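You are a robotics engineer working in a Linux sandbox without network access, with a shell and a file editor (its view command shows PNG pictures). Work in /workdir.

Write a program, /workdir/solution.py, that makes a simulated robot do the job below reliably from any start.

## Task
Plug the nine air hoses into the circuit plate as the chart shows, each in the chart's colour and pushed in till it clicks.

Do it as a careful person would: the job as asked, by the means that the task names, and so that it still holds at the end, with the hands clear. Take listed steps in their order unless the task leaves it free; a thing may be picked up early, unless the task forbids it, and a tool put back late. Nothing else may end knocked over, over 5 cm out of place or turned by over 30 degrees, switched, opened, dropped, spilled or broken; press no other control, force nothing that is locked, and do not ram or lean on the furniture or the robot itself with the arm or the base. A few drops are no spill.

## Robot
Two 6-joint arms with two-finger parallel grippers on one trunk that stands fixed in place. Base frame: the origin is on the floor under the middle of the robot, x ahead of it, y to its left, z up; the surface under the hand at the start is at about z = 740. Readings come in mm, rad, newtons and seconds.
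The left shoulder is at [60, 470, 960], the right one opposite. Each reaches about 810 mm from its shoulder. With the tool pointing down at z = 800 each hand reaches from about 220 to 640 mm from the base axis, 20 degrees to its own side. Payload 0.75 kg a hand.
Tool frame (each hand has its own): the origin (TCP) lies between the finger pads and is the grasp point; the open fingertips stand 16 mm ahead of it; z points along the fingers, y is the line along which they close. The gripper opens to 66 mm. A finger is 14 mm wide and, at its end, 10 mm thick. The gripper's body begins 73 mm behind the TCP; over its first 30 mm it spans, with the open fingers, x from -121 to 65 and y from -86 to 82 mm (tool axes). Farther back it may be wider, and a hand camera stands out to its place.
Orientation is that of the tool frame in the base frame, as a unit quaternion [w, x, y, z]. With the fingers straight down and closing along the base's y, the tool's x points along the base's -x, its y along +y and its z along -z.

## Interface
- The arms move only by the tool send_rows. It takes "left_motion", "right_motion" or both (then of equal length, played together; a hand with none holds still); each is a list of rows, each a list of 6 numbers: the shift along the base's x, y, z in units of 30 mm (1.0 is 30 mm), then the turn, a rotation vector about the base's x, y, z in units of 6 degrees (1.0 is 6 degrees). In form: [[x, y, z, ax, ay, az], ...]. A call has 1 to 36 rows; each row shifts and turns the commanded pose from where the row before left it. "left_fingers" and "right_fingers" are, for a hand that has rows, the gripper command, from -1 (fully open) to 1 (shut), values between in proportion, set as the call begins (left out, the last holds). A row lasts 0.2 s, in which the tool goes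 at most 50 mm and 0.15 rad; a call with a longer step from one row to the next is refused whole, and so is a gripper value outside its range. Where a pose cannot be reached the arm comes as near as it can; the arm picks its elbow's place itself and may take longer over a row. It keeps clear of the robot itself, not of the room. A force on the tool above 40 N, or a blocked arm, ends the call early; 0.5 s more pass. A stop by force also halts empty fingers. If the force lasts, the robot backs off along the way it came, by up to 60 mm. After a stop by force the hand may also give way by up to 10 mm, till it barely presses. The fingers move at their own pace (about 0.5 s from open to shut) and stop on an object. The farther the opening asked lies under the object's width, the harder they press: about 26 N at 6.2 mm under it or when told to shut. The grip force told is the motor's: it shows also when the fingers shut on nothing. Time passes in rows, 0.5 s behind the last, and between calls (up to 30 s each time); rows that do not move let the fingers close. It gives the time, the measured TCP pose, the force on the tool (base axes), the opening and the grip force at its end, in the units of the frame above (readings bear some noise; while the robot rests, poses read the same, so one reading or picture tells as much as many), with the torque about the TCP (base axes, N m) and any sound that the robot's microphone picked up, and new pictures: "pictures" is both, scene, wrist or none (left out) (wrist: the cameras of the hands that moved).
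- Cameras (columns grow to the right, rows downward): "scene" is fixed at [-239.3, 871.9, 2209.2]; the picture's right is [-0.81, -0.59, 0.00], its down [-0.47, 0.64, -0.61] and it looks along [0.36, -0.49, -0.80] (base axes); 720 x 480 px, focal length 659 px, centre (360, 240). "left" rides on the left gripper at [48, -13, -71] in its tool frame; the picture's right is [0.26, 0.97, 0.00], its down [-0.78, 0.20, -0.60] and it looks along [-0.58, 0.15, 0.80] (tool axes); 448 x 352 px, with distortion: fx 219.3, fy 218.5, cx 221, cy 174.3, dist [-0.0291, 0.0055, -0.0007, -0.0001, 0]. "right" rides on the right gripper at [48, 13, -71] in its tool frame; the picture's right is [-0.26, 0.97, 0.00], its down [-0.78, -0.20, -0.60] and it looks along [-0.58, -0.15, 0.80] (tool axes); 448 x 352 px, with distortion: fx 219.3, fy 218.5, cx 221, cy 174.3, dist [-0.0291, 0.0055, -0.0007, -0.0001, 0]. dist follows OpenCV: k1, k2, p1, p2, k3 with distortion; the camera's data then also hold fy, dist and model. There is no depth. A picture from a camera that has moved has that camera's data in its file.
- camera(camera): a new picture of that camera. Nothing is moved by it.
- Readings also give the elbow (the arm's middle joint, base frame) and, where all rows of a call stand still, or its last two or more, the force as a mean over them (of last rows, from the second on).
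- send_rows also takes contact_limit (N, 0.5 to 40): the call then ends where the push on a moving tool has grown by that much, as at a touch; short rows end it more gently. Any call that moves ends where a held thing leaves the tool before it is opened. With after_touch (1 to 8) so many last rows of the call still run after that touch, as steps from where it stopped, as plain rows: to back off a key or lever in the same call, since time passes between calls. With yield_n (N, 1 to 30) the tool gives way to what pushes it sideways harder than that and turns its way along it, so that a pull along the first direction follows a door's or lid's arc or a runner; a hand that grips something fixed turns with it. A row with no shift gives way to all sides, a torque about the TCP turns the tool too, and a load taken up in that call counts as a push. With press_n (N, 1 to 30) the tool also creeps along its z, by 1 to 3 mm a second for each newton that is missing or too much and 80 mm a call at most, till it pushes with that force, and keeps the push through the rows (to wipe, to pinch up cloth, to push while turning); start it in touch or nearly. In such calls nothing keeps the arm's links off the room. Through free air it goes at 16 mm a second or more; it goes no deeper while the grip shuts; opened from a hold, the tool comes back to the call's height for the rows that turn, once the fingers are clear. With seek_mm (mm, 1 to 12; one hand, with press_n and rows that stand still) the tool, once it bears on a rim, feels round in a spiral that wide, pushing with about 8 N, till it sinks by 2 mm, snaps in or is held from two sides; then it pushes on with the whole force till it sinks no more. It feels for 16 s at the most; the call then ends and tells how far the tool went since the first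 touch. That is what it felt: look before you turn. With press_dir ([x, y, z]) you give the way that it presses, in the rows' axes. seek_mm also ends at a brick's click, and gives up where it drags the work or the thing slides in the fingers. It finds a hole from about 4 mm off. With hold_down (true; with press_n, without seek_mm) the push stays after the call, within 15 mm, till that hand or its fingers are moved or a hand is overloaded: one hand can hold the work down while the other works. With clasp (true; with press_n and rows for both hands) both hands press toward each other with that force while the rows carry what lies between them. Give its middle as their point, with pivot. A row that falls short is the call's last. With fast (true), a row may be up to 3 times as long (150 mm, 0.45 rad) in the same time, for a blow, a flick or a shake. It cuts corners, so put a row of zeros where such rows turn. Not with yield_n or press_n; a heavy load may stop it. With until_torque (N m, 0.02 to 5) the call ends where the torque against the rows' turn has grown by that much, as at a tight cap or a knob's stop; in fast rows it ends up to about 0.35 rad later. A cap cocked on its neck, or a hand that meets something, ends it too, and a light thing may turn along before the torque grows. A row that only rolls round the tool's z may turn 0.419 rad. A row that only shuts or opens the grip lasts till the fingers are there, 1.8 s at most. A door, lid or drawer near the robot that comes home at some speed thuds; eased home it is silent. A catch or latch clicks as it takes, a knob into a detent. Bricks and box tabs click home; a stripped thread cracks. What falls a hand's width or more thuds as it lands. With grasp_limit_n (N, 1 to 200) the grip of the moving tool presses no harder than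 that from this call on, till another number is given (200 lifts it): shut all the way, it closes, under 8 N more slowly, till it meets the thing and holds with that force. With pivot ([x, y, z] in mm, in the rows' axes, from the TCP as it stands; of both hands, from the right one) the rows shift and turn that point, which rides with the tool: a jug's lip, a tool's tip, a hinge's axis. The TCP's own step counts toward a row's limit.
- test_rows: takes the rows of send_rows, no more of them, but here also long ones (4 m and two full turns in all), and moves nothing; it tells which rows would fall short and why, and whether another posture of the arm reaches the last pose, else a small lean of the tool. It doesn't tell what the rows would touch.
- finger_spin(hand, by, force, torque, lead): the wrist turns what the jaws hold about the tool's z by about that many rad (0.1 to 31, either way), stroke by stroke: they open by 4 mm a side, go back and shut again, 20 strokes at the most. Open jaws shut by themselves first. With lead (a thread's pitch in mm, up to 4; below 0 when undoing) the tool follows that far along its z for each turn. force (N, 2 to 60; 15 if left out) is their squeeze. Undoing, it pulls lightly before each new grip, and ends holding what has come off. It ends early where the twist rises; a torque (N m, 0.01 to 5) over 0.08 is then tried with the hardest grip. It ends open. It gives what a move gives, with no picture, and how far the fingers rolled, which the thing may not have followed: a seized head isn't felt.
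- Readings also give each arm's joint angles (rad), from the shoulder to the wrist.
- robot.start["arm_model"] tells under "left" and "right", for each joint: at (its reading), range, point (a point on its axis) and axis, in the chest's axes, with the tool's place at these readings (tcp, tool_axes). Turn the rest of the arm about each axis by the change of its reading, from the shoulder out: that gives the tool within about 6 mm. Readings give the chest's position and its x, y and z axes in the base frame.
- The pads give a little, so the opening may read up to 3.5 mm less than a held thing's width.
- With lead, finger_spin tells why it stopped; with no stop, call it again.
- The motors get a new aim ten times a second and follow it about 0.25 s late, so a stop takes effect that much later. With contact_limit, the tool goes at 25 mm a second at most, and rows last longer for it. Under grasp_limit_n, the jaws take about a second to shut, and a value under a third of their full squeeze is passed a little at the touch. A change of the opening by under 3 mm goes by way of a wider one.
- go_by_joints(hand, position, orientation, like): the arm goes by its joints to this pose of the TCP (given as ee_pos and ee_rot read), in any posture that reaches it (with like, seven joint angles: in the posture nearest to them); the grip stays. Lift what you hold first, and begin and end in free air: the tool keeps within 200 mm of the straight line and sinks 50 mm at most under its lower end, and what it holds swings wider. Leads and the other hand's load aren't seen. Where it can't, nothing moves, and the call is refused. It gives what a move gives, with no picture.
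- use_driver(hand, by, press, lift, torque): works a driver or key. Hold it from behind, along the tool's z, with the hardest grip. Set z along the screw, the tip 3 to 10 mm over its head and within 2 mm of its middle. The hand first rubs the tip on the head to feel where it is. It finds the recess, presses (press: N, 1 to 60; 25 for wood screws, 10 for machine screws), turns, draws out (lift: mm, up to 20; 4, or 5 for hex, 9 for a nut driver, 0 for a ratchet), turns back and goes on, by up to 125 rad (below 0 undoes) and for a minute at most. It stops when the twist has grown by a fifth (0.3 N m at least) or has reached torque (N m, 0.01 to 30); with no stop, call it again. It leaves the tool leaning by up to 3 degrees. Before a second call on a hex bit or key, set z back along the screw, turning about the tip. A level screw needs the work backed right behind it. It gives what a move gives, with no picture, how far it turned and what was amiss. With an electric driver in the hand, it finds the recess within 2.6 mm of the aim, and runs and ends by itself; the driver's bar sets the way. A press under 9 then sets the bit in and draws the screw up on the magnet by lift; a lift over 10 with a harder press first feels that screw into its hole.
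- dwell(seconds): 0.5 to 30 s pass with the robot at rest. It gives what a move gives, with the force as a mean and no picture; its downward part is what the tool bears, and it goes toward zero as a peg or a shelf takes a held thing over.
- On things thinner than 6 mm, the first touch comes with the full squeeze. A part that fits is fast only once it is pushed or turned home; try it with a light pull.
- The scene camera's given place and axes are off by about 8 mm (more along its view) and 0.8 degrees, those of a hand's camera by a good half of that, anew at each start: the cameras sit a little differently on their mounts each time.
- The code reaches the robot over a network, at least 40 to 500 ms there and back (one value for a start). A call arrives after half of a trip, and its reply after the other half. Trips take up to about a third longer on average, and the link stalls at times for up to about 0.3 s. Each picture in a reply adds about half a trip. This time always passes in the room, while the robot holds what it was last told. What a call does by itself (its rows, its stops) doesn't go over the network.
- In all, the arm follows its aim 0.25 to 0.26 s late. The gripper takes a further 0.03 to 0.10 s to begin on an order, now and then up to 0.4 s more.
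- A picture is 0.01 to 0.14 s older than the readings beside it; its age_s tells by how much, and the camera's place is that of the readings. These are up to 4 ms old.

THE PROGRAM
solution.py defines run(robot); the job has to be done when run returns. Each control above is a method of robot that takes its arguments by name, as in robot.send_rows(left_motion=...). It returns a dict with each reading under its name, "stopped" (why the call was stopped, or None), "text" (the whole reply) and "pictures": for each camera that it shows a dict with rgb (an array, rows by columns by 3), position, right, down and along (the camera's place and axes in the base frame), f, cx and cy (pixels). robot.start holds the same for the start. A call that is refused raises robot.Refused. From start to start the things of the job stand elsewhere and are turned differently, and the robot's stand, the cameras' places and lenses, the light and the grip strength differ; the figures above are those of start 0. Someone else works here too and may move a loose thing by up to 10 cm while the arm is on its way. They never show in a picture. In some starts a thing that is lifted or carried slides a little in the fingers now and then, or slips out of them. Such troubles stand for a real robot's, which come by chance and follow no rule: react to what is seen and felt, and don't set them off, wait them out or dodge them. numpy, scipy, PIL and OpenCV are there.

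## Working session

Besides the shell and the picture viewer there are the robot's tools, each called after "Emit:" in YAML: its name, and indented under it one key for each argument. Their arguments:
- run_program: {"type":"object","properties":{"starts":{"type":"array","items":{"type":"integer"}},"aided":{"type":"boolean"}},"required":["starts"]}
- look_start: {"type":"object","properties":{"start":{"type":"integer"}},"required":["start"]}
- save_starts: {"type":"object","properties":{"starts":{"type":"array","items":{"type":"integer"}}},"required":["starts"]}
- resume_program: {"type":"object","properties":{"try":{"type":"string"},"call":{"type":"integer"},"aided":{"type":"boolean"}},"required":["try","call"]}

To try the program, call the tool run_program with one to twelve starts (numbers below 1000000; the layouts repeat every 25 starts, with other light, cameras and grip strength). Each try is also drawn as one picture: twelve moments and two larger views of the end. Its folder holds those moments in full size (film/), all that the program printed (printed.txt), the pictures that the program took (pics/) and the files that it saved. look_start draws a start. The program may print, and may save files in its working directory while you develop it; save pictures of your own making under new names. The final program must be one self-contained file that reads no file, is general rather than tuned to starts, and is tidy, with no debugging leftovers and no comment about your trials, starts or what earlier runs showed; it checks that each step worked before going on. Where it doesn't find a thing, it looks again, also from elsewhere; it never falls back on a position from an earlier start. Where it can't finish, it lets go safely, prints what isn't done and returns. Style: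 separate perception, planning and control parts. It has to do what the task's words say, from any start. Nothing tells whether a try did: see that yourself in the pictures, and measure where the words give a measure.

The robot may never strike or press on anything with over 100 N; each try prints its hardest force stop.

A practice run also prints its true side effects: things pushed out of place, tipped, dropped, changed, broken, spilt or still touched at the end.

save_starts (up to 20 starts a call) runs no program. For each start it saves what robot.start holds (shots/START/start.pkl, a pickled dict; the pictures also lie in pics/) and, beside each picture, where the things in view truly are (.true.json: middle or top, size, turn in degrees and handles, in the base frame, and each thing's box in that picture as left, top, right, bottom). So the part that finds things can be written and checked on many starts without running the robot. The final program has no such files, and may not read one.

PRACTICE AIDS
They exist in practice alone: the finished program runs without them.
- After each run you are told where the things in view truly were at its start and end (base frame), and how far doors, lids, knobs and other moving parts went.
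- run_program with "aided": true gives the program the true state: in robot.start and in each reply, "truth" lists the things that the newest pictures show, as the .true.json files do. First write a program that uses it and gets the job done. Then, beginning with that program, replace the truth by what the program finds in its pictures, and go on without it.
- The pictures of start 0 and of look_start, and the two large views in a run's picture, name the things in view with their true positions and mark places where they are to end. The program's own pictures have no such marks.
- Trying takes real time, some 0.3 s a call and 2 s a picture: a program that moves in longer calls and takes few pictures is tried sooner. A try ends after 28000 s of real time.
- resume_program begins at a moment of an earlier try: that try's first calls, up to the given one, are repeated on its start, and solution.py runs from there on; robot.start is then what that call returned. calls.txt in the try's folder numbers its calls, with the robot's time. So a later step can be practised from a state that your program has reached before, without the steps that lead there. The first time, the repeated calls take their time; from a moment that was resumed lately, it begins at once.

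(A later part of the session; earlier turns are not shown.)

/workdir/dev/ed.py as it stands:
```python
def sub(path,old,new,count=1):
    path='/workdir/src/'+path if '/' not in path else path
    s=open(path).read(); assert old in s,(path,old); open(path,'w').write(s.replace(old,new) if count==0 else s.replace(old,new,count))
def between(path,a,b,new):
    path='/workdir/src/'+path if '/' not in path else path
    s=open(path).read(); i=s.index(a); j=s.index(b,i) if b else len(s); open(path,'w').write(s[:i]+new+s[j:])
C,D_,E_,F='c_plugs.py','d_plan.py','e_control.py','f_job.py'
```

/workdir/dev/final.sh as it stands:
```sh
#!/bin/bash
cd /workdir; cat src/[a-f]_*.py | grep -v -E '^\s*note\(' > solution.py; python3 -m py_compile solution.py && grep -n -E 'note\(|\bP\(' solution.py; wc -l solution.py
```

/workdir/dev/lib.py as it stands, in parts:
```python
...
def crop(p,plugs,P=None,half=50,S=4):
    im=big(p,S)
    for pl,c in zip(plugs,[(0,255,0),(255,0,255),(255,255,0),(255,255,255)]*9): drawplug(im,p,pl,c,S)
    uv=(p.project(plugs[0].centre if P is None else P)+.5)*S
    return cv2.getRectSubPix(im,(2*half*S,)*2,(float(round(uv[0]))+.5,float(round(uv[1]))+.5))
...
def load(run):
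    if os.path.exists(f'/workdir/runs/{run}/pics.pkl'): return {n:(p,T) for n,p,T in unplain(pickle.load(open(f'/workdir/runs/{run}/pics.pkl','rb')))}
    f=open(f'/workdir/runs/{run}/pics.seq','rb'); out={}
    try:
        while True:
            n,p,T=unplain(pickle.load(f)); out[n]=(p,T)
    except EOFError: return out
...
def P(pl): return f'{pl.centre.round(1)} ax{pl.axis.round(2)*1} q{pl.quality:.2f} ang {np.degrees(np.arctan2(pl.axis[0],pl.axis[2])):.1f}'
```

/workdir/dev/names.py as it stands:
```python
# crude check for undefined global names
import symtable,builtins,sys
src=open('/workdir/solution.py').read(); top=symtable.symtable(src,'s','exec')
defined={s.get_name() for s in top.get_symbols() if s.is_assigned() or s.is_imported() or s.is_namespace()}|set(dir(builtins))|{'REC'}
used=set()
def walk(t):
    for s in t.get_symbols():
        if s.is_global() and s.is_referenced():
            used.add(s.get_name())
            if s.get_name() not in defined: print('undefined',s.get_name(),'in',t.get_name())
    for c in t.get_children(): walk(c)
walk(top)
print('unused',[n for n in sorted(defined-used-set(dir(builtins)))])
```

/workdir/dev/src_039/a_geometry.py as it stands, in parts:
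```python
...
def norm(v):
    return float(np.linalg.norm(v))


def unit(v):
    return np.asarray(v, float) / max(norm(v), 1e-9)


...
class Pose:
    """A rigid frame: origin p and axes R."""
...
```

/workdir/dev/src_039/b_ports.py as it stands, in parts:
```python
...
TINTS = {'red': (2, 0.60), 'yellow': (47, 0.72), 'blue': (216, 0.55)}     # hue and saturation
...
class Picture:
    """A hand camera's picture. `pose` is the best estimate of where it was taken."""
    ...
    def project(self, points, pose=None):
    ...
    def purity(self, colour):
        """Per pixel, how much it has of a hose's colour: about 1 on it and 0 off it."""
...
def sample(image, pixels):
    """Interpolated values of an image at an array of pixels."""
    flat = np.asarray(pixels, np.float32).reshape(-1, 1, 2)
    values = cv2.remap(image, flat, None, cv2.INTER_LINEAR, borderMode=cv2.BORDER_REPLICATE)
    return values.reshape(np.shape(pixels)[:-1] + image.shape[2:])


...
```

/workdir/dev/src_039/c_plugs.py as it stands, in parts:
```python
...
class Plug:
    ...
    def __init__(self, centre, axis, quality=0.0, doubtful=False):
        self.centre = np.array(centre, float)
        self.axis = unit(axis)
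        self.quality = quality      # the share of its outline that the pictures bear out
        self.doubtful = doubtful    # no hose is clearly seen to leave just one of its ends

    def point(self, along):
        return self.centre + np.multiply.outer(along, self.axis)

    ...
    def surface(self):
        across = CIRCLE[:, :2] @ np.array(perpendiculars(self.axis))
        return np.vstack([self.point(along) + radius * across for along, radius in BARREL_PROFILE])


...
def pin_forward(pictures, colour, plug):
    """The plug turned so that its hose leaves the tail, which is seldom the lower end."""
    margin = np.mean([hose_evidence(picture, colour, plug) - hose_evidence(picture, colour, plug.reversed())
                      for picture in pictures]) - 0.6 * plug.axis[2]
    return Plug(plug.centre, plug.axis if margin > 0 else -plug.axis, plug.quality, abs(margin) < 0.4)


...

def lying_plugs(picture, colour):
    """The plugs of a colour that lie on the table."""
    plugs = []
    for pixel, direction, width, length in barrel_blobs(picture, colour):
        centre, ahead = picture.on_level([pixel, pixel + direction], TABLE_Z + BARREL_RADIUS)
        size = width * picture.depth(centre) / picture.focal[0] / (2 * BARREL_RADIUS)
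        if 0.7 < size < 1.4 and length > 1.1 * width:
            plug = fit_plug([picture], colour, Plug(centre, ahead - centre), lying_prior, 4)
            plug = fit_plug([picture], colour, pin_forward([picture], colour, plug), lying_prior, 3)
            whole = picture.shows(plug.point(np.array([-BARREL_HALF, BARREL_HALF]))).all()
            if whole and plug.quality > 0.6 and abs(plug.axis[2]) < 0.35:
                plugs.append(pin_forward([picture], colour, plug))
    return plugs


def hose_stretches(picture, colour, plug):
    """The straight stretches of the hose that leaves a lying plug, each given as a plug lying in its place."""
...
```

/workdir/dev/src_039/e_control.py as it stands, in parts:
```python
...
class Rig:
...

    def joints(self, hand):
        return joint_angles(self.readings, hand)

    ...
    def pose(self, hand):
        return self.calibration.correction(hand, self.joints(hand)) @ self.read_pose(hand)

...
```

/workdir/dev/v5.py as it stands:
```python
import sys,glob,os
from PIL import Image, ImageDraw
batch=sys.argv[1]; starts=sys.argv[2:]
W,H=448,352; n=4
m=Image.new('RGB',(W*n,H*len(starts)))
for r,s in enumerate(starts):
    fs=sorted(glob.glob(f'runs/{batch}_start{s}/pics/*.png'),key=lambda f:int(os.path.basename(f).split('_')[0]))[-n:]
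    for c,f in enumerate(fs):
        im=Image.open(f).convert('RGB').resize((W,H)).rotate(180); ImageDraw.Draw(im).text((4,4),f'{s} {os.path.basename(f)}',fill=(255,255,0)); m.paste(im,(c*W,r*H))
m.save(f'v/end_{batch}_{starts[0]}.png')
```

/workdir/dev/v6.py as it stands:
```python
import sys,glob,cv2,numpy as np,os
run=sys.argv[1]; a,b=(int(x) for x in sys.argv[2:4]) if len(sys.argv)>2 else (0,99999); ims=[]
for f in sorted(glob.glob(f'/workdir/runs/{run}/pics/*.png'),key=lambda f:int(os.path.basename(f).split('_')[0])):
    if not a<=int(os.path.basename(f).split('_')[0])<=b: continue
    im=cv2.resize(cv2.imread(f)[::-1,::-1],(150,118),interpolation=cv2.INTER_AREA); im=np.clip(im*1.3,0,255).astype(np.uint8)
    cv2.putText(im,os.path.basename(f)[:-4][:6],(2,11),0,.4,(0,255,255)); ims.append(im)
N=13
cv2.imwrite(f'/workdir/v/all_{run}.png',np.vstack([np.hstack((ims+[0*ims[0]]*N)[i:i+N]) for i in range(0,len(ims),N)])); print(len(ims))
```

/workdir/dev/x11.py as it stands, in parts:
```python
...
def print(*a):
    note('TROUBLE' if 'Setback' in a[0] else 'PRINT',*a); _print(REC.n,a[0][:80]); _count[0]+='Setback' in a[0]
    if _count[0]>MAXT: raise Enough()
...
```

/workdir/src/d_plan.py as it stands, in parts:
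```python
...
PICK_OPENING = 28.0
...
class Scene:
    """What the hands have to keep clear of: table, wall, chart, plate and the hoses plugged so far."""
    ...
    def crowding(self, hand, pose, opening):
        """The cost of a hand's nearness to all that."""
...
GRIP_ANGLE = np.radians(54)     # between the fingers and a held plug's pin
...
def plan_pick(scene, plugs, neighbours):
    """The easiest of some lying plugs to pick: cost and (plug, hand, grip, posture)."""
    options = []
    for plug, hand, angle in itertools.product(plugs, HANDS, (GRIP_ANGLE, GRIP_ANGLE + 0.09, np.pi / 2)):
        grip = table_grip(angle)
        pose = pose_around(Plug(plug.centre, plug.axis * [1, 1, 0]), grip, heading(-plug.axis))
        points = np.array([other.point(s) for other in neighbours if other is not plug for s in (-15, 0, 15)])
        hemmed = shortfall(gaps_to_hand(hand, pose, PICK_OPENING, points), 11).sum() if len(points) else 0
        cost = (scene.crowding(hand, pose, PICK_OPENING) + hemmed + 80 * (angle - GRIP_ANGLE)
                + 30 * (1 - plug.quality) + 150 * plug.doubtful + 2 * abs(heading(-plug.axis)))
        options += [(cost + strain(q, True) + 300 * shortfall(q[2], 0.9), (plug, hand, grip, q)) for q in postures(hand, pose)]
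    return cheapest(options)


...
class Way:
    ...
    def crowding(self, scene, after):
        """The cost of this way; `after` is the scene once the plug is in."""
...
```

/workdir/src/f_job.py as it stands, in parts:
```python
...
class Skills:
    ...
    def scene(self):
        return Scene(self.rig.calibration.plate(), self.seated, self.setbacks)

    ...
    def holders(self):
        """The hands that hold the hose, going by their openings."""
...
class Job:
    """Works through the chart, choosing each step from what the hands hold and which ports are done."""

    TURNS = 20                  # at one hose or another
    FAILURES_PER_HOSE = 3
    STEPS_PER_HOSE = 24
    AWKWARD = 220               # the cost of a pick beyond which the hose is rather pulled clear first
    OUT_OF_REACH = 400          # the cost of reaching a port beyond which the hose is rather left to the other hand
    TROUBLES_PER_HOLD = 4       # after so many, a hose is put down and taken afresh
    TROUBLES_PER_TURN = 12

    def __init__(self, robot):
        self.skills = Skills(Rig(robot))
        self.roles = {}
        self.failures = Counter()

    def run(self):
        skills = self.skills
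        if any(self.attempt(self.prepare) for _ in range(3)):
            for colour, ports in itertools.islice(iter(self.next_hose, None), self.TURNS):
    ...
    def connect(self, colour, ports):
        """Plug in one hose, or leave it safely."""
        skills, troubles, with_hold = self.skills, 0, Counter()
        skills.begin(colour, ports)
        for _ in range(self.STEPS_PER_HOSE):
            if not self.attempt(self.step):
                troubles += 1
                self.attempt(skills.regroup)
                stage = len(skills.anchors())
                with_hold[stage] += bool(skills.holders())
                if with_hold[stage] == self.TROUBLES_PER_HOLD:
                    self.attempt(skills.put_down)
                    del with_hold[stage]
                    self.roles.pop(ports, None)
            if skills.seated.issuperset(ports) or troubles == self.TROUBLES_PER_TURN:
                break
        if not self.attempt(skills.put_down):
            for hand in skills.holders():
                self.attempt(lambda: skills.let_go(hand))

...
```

View /workdir/v/all_040_start178.png

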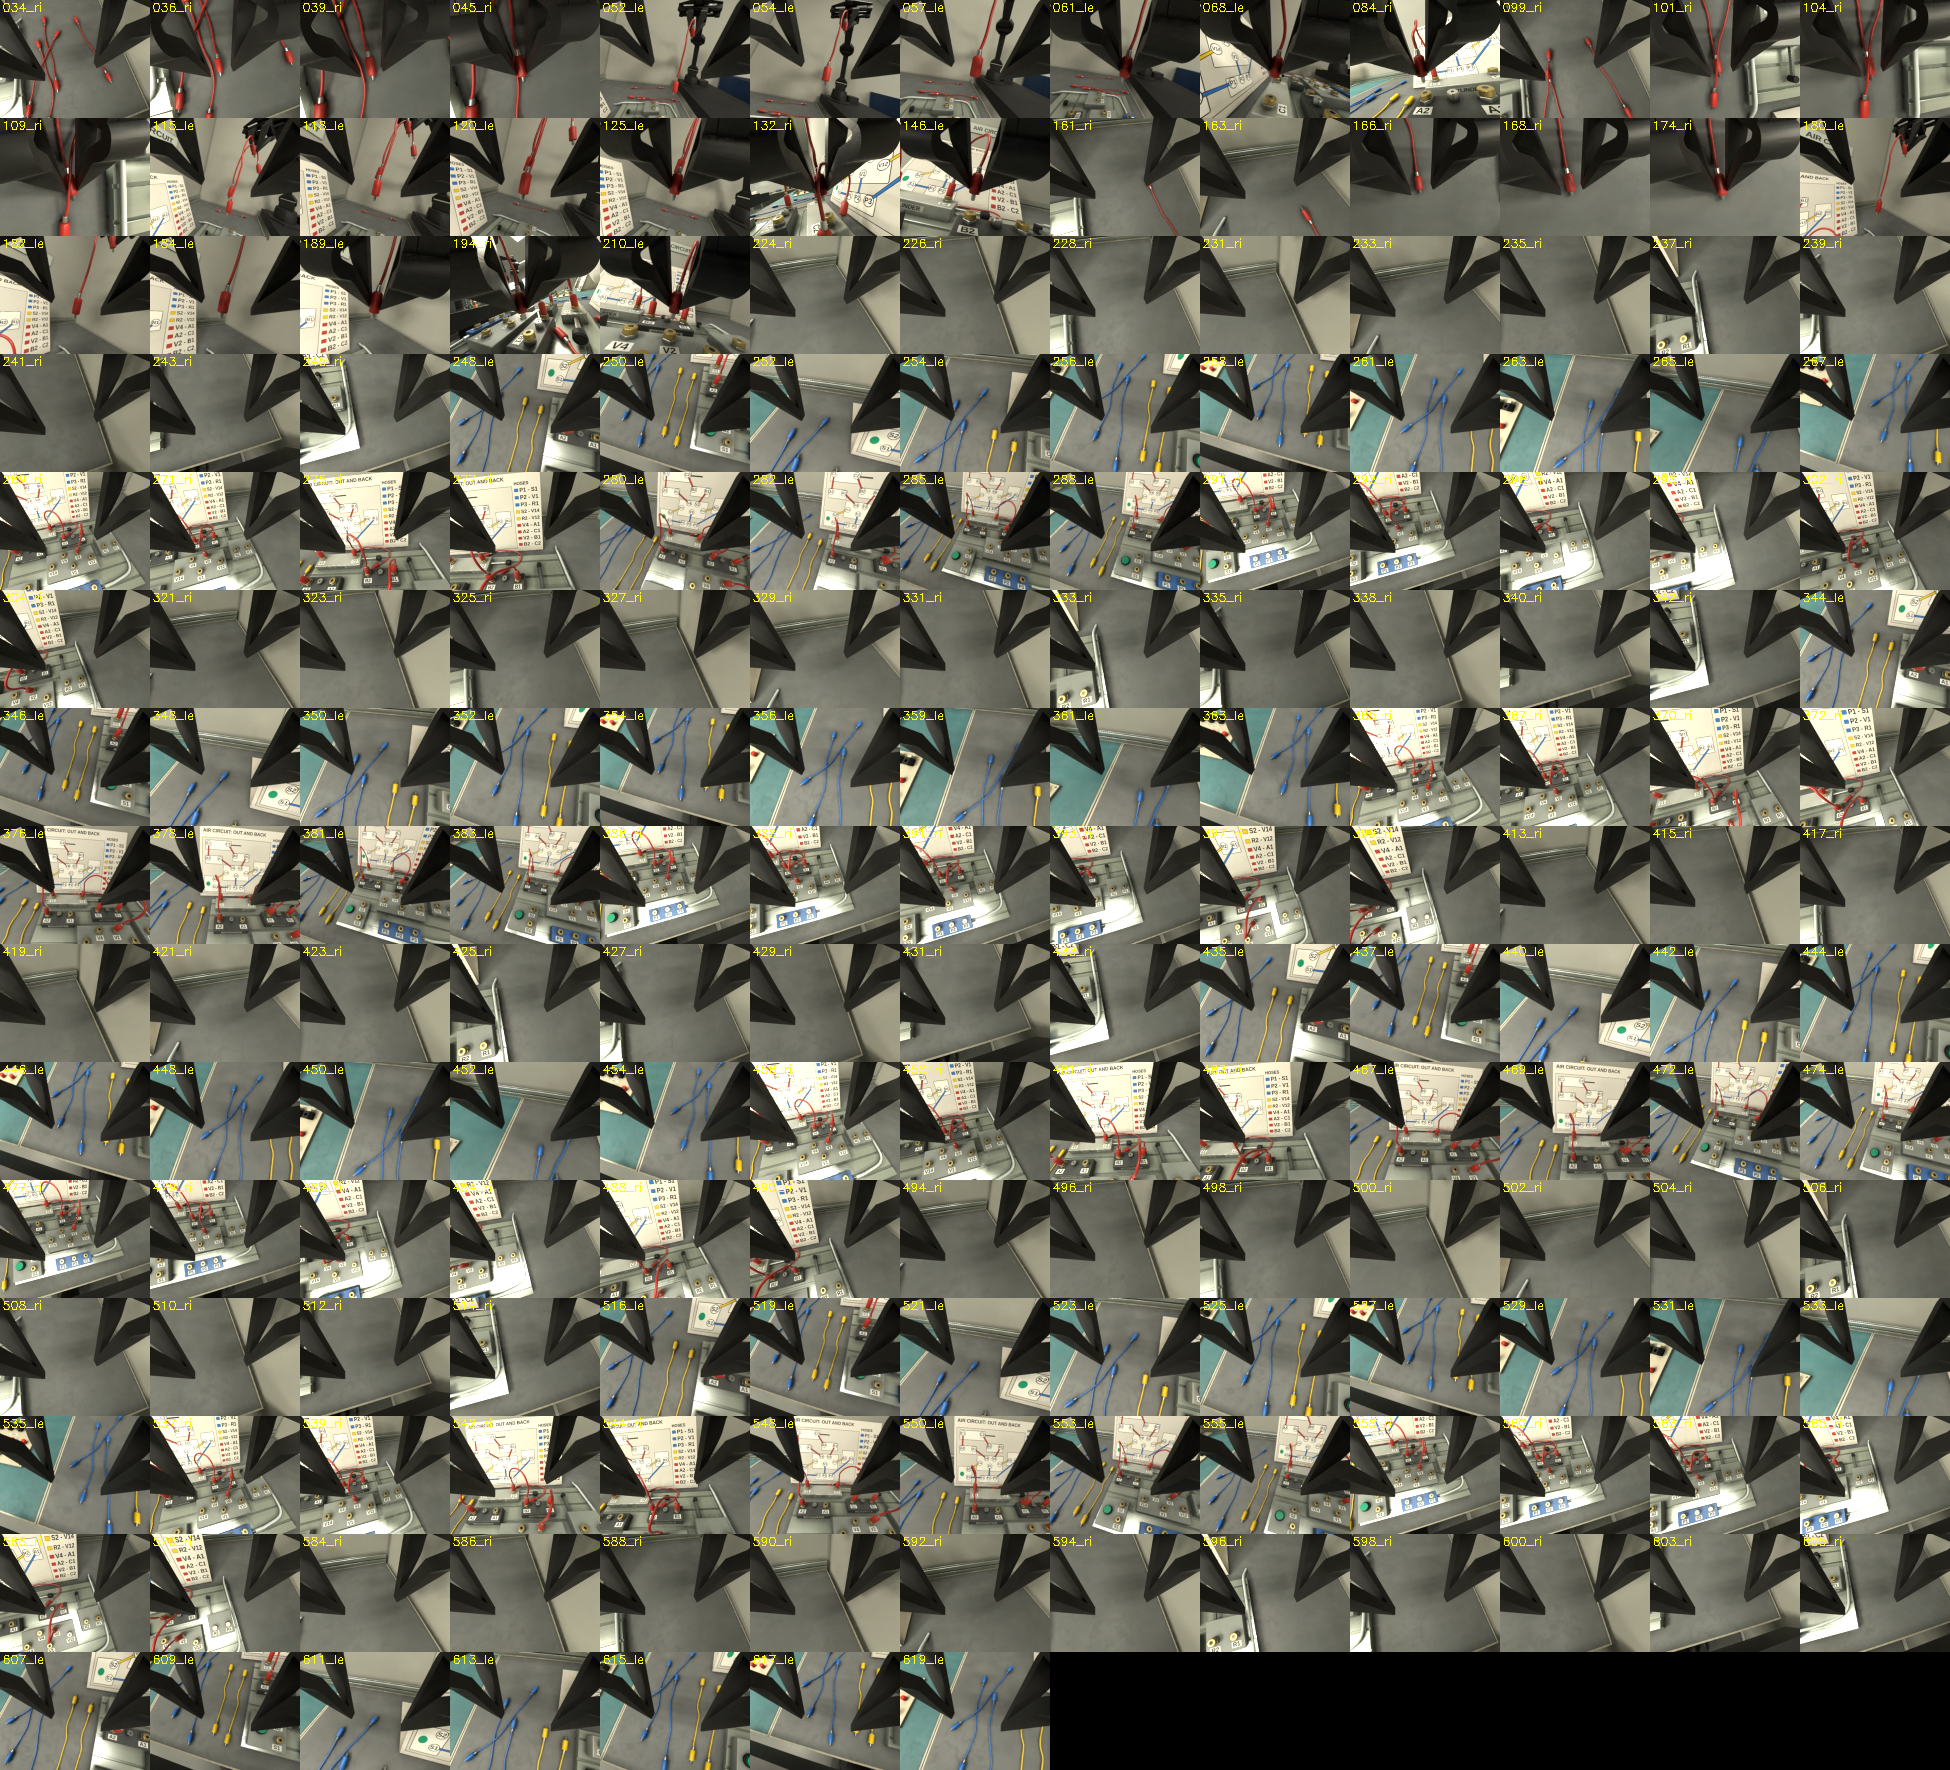

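View /workdir/runs/040_start178/film.png

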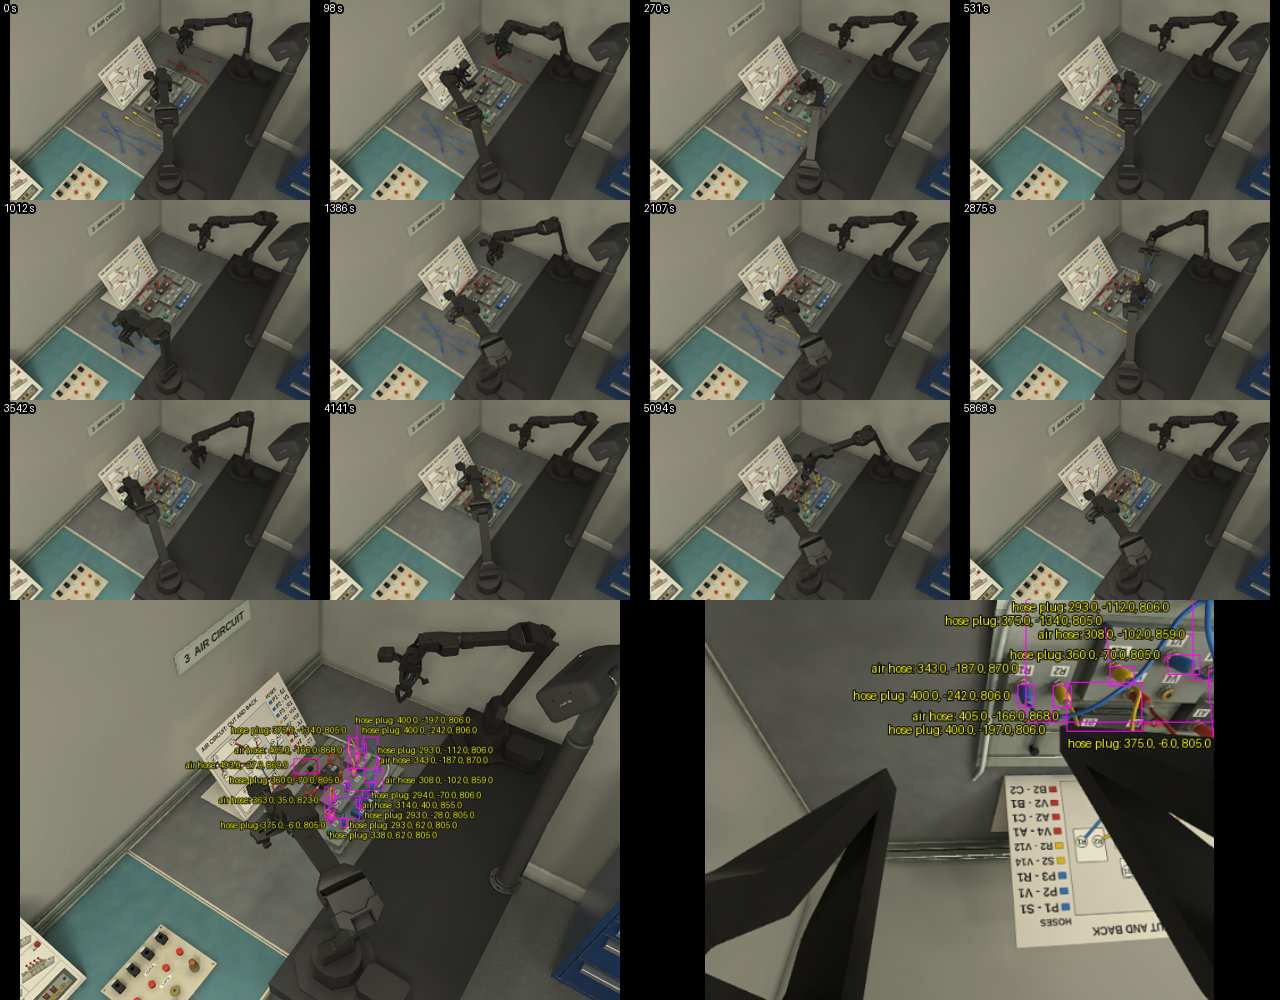

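```bash
cd /workdir; python3 - <<'EOF'
import cv2,glob,numpy as np
ims=[]
for n in ('099','101','104','109','115','120','132','146','194','275','302','370'):
    f=glob.glob(f'runs/040_start178/pics/{n}_*.png')[0]
    im=np.clip(cv2.imread(f)[::-1,::-1]*1.25,0,255).astype(np.uint8); cv2.putText(im,n,(3,14),0,.5,(0,255,255)); ims.append(im)
cv2.imwrite('v/m.png',np.vstack([np.hstack(ims[i:i+4]) for i in (0,4,8)]))
EOF
for g in "174 175 176 177" "179 180 181 182" "183 184 186 178"; do python3 dev/v5.py 040 $g; done
```

```text
(no output)
```

View /workdir/v/m.png

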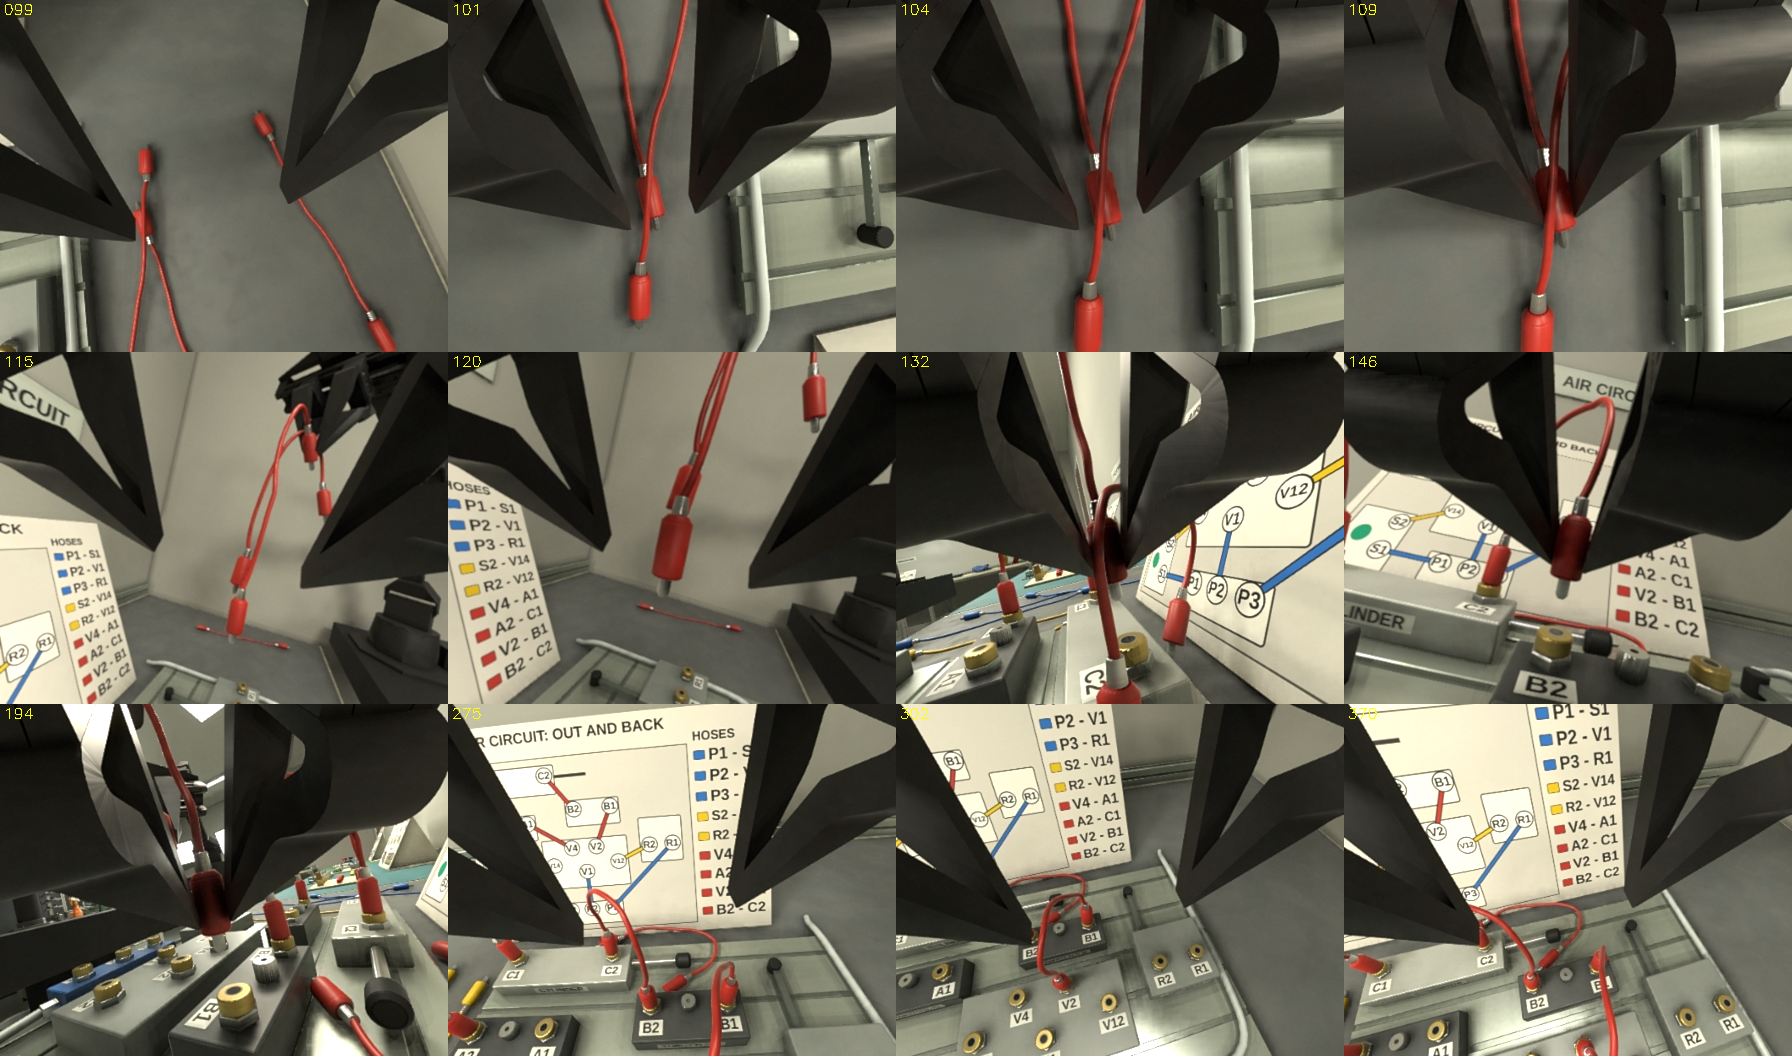

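```bash
cd /workdir; export OMP_NUM_THREADS=1; cat > dev/t116.py <<'EOF'
exec(open('/workdir/dev/lib.py').read())
import json
from PIL import Image
def overlay(picture, colour, plug):
    across = unit(np.cross(plug.axis, plug.centre - picture.pose.p))
    points = plug.point(np.arange(-20, 22)) + np.multiply.outer(np.arange(-12, 13)[:, None], across)
    pixels = picture.project(points).reshape(-1, 2)
    barrel = cv2.convexHull(picture.project(plug.surface()).astype(np.float32))
    beside = np.array([cv2.pointPolygonTest(barrel, pixel, True) < -2 for pixel in pixels.tolist()])
    return int(sum(np.sum((sample(picture.purity(other), pixels) > 0.5) & (beside | (other != colour))) for other in TINTS))
runs=sys.argv[2:]; out=[]
for run in runs:
    for f in sorted(glob.glob(f'/workdir/runs/{run}/pics/*t.png'),key=lambda f:int(os.path.basename(f).split('_')[0]))[:135]:
        d=json.load(open(f[:-3]+'json')); 
        if d['along'][2]>-0.6 or not 850<d['position'][2]<1000 or -260<d['position'][1]<90: continue
        d['rgb']=np.array(Image.open(f).convert('RGB')); p=Picture('left',d,np.zeros(6))
        for c in (('red',) if d['position'][1]<0 else ('yellow','blue')):
            for pl in lying_plugs(p,c):
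                dist=norm(pl.centre-p.pose.p); half=int(32*219/dist)
                out.append((overlay(p,c,pl),run,os.path.basename(f)[:-4],c,dist,pl.quality,cv2.resize(crop(p,[],pl.centre,half,2),(128,128))))
pickle.dump(out,open(f'/workdir/dev/ov{sys.argv[1]}.pkl','wb')); print(len(out))
EOF
time (timeout 170 python3 dev/t116.py 0 040_start178 036_start158 040_start174 040_start177 040_start186 040_start176 & timeout 170 python3 dev/t116.py 1 039_start170 039_start171 039_start173 039_start167 039_start165 040_start180; wait)
python3 - <<'EOF'
import pickle,cv2,numpy as np
o=sorted(sum((pickle.load(open(f'/workdir/dev/ov{i}.pkl','rb')) for i in (0,1)),[]),key=lambda r:-r[0])
print(len(o),np.histogram([r[0] for r in o],[0,1,5,10,20,30,50,80,1000]))
ims=[]
for r in o[:84]:
    im=np.clip(r[-1]*1.3,0,255).astype(np.uint8); cv2.putText(im,f'{r[0]} {r[1][-3:]} {r[2][:3]}',(2,11),0,.42,(0,255,255)); cv2.putText(im,f'd{r[4]:.0f} q{r[5]:.2f}',(2,124),0,.42,(0,255,255)); ims.append(im)
cv2.imwrite('/workdir/v/m.png',np.vstack([np.hstack(ims[i:i+12]) for i in range(0,84,12)]))
EOF
```

```text
411
656
1067 (array([940,   5,   6,   6,  10,  18,  54,  28]), array([   0,    1,    5,   10,   20,   30,   50,   80, 1000]))
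real	2m40.140s
user	4m8.042s
sys	0m5.342s
```

View /workdir/v/m.png

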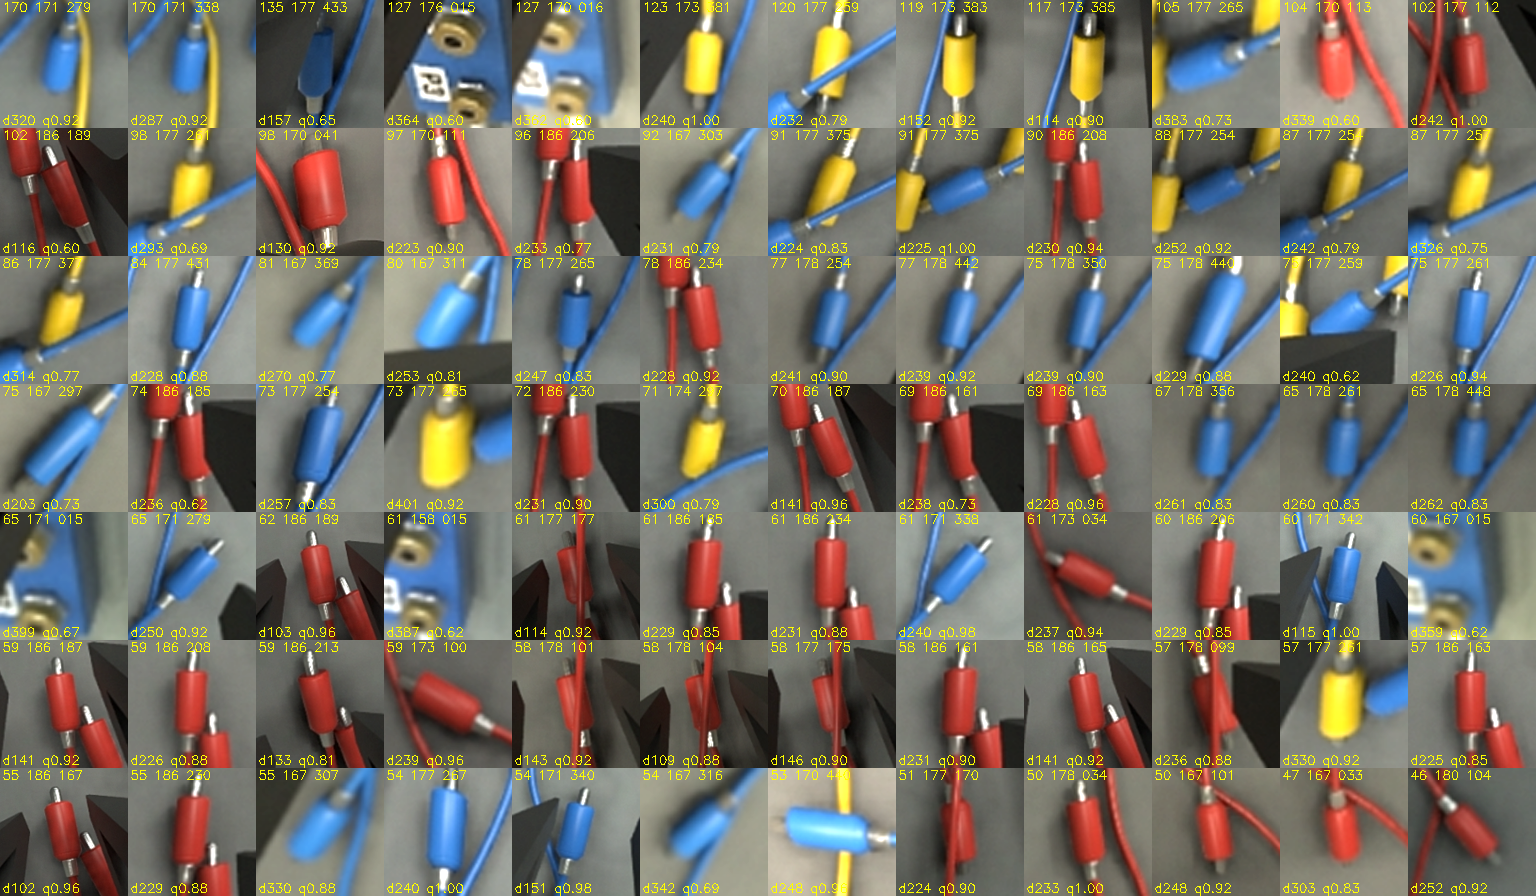

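```bash
cd /workdir; python3 dev/v6.py 040_start186 155 800
```

```text
139
```

View /workdir/v/all_040_start186.png

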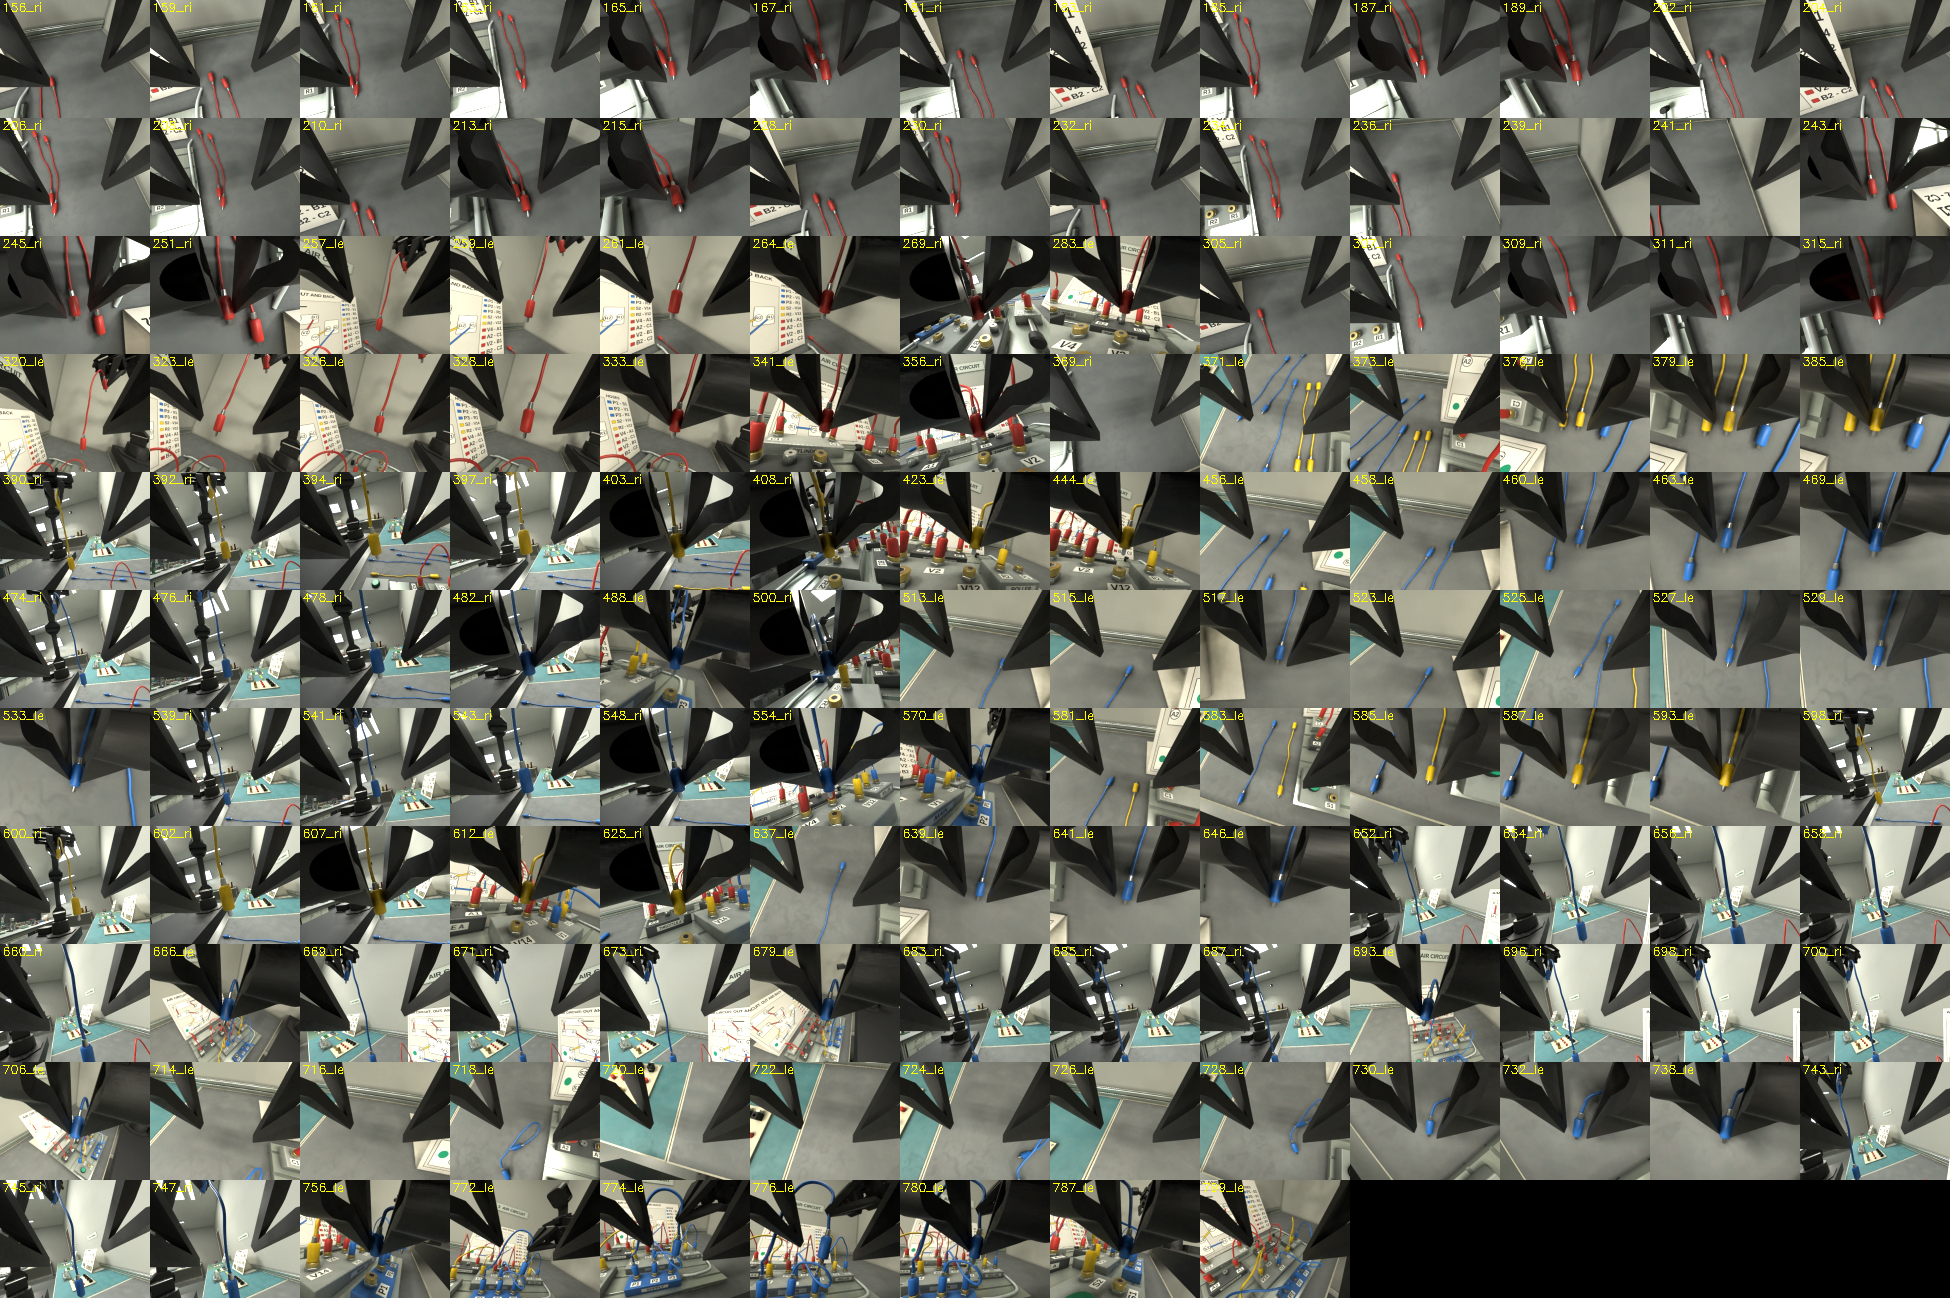

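```bash
cd /workdir; export OMP_NUM_THREADS=1; python3 - <<'EOF'
exec(open('/workdir/dev/ed.py').read())
sub(C,"""        self.doubtful = doubtful    # no hose is clearly seen to leave just one of its ends
""","""        self.doubtful = doubtful    # no hose is clearly seen to leave just one of its ends
        self.cover = 0              # of a lying one: the square mm of other hoses on it or against it
""")
sub(C,'''def lying_plugs(picture, colour):''','''def cover_of(picture, colour, plug):
    """How many square mm of other hoses lie where the fingers would close on a plug."""
    across = unit(np.cross(plug.axis, plug.centre - picture.pose.p))
    points = plug.point(np.arange(-20, 22)) + np.multiply.outer(np.arange(-12, 13)[:, None], across)
    pixels = picture.project(points).reshape(-1, 2)
    barrel = cv2.convexHull(picture.project(plug.surface()).astype(np.float32))
    beside = np.array([cv2.pointPolygonTest(barrel, tuple(pixel), True) < -2 for pixel in pixels.tolist()])
    return int(sum(np.sum((sample(picture.purity(other), pixels) > 0.5) & (beside | (other != colour))) for other in TINTS))


def lying_plugs(picture, colour):''')
sub(C,"""                plugs.append(pin_forward([picture], colour, plug))
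    return plugs


def hose_stretches""","""                plug = pin_forward([picture], colour, plug)
                plug.cover = cover_of(picture, colour, plug)
                plugs.append(plug)
    return plugs


def hose_stretches""")
sub(D_,"""        cost = (scene.crowding(hand, pose, PICK_OPENING) + hemmed + 80 * (angle - GRIP_ANGLE)
""","""        cost = (scene.crowding(hand, pose, PICK_OPENING) + hemmed + 1.5 * min(plug.cover, 50) + 80 * (angle - GRIP_ANGLE)
""")
sub(E_,"""    def joints(self, hand):""","""    def time(self):
        return float(self.readings['t'])

    def joints(self, hand):""")
sub(F,"""    TROUBLES_PER_TURN = 12
""","""    TROUBLES_PER_TURN = 12
    PATIENCE = 700              # seconds after which a hose that is in no hand is left for a later turn
""")
sub(F,"""        skills, troubles, with_hold = self.skills, 0, Counter()
""","""        skills, troubles, with_hold, began = self.skills, 0, Counter(), self.skills.rig.time()
""")
sub(F,"""            if skills.seated.issuperset(ports) or troubles == self.TROUBLES_PER_TURN:
""","""            overdue = skills.rig.time() > began + self.PATIENCE and not skills.holders()
            if skills.seated.issuperset(ports) or troubles == self.TROUBLES_PER_TURN or overdue:
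""")
EOF
diff -r dev/src_039 src; cat > dev/t117.py <<'EOF'
exec(open('/workdir/dev/lib.py').read())
import json
from PIL import Image
for run,ns,c in (('040_start178',('099',),'red'),('040_start177',('170',),'red'),('040_start186',('159','161','163'),'red')):
    sc=Scene(Pose([360,-70,792.5],np.eye(3)))
    for n in ns:
        f=glob.glob(f'/workdir/runs/{run}/pics/{n}_*.png')[0]; d=json.load(open(f[:-3]+'json')); d['rgb']=np.array(Image.open(f).convert('RGB')); p=Picture('right',d,np.zeros(6))
        pls=lying_plugs(p,c)
        for pl in pls: print(run,n,P(pl),'cover',pl.cover,'doubt',pl.doubtful,'cost %.0f'%plan_pick(sc,[pl],pls)[0])
o=pickle.load(open(glob.glob('/workdir/shots/*/start.pkl')[0],'rb')); print(repr(o['t']))
EOF
python3 dev/t117.py; grep -h camera runs/038_start153/log.txt | head -2; grep -h -m3 -E 'dwell|go_by' runs/038_start153/log.txt | cut -c1-80; dev/final.sh; python3 dev/names.py
```

```text
diff -r dev/src_039/c_plugs.py src/c_plugs.py
18a19
>         self.cover = 0              # of a lying one: the square mm of other hoses on it or against it
142a144,153
> def cover_of(picture, colour, plug):
>     """How many square mm of other hoses lie where the fingers would close on a plug."""
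>     across = unit(np.cross(plug.axis, plug.centre - picture.pose.p))
>     points = plug.point(np.arange(-20, 22)) + np.multiply.outer(np.arange(-12, 13)[:, None], across)
>     pixels = picture.project(points).reshape(-1, 2)
>     barrel = cv2.convexHull(picture.project(plug.surface()).astype(np.float32))
>     beside = np.array([cv2.pointPolygonTest(barrel, tuple(pixel), True) < -2 for pixel in pixels.tolist()])
>     return int(sum(np.sum((sample(picture.purity(other), pixels) > 0.5) & (beside | (other != colour))) for other in TINTS))
> 
> 
154c165,167
<                 plugs.append(pin_forward([picture], colour, plug))
---
>                 plug = pin_forward([picture], colour, plug)
>                 plug.cover = cover_of(picture, colour, plug)
>                 plugs.append(plug)
diff -r dev/src_039/d_plan.py src/d_plan.py
413c413
<         cost = (scene.crowding(hand, pose, PICK_OPENING) + hemmed + 80 * (angle - GRIP_ANGLE)
---
>         cost = (scene.crowding(hand, pose, PICK_OPENING) + hemmed + 1.5 * min(plug.cover, 50) + 80 * (angle - GRIP_ANGLE)
diff -r dev/src_039/e_control.py src/e_control.py
65a66,68
>     def time(self):
>         return float(self.readings['t'])
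> 
diff -r dev/src_039/f_job.py src/f_job.py
564a565
>     PATIENCE = 700              # seconds after which a hose that is in no hand is left for a later turn
610c611
<         skills, troubles, with_hold = self.skills, 0, Counter()
---
>         skills, troubles, with_hold, began = self.skills, 0, Counter(), self.skills.rig.time()
622c623,624
<             if skills.seated.issuperset(ports) or troubles == self.TROUBLES_PER_TURN:
---
>             overdue = skills.rig.time() > began + self.PATIENCE and not skills.holders()
>             if skills.seated.issuperset(ports) or troubles == self.TROUBLES_PER_TURN or overdue:
040_start178 099 [ 472.  -323.7  749. ] ax[0.99 0.14 0.01] q0.88 ang 89.7 cover 57 doubt False cost 86
040_start178 099 [ 536.7 -334.9  746. ] ax[ 0.99 -0.11 -0.07] q0.96 ang 94.2 cover 0 doubt False cost 8
040_start178 099 [ 552.6 -475.   745.3] ax[ 0.98  0.18 -0.06] q1.00 ang 93.3 cover 0 doubt False cost 14
040_start177 170 [ 563.8 -321.7  745.1] ax[ 1.   -0.01 -0.05] q0.90 ang 93.0 cover 51 doubt False cost 89
040_start177 170 [ 658.5 -357.8  745.8] ax[ 0.94 -0.33 -0.12] q0.98 ang 97.2 cover 0 doubt False cost 535
040_start186 159 [ 585.9 -350.1  747.4] ax[0.96 0.29 0.  ] q1.00 ang 89.7 cover 0 doubt False cost 76
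040_start186 159 [ 611.2 -310.5  746.2] ax[ 0.98  0.18 -0.08] q0.96 ang 94.4 cover 0 doubt False cost 786
040_start186 161 [ 343.  -343.7  750.7] ax[-0.99  0.11 -0.03] q0.90 ang -91.9 cover 58 doubt False cost 118
040_start186 161 [ 369.4 -330.3  745.4] ax[-0.98 -0.18  0.04] q0.73 ang -87.9 cover 69 doubt True cost 280
040_start186 161 [ 610.2 -285.3  747.2] ax[ 0.98  0.21 -0.07] q0.88 ang 94.3 cover 0 doubt False cost 747
040_start186 161 [ 586.7 -324.2  746.6] ax[ 0.96  0.27 -0.12] q0.92 ang 97.4 cover 0 doubt False cost inf
040_start186 163 [ 350.1 -344.6  750.9] ax[-1.    0.09  0.02] q0.85 ang -89.1 cover 57 doubt False cost 140
040_start186 163 [ 376.3 -331.6  748.5] ax[-0.99 -0.17  0.02] q0.96 ang -88.7 cover 69 doubt True cost 261
040_start186 163 [ 594.1 -325.4  746.9] ax[ 0.96  0.26 -0.09] q0.92 ang 95.4 cover 0 doubt False cost inf
040_start186 163 [ 617.3 -286.1  747.4] ax[ 0.98  0.19 -0.02] q0.85 ang 91.4 cover 0 doubt False cost 959
0.0
4 camera {'camera': 'left'}
6 camera {'camera': 'left'}
1 go_by_joints t=1.8 left n=0 p=[370.0, 331.0, 1030.8] F=[6.0, -3.1, 2.0] w=66.0
2 go_by_joints t=3.2 right n=0 p=[369.7, -330.7, 1030.7] F=[4.8, 2.0, 1.9] w=65.
43 dwell t=92.4  {'seconds': 1.0}  
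2516 solution.py
unused ['REC', 'run']
```

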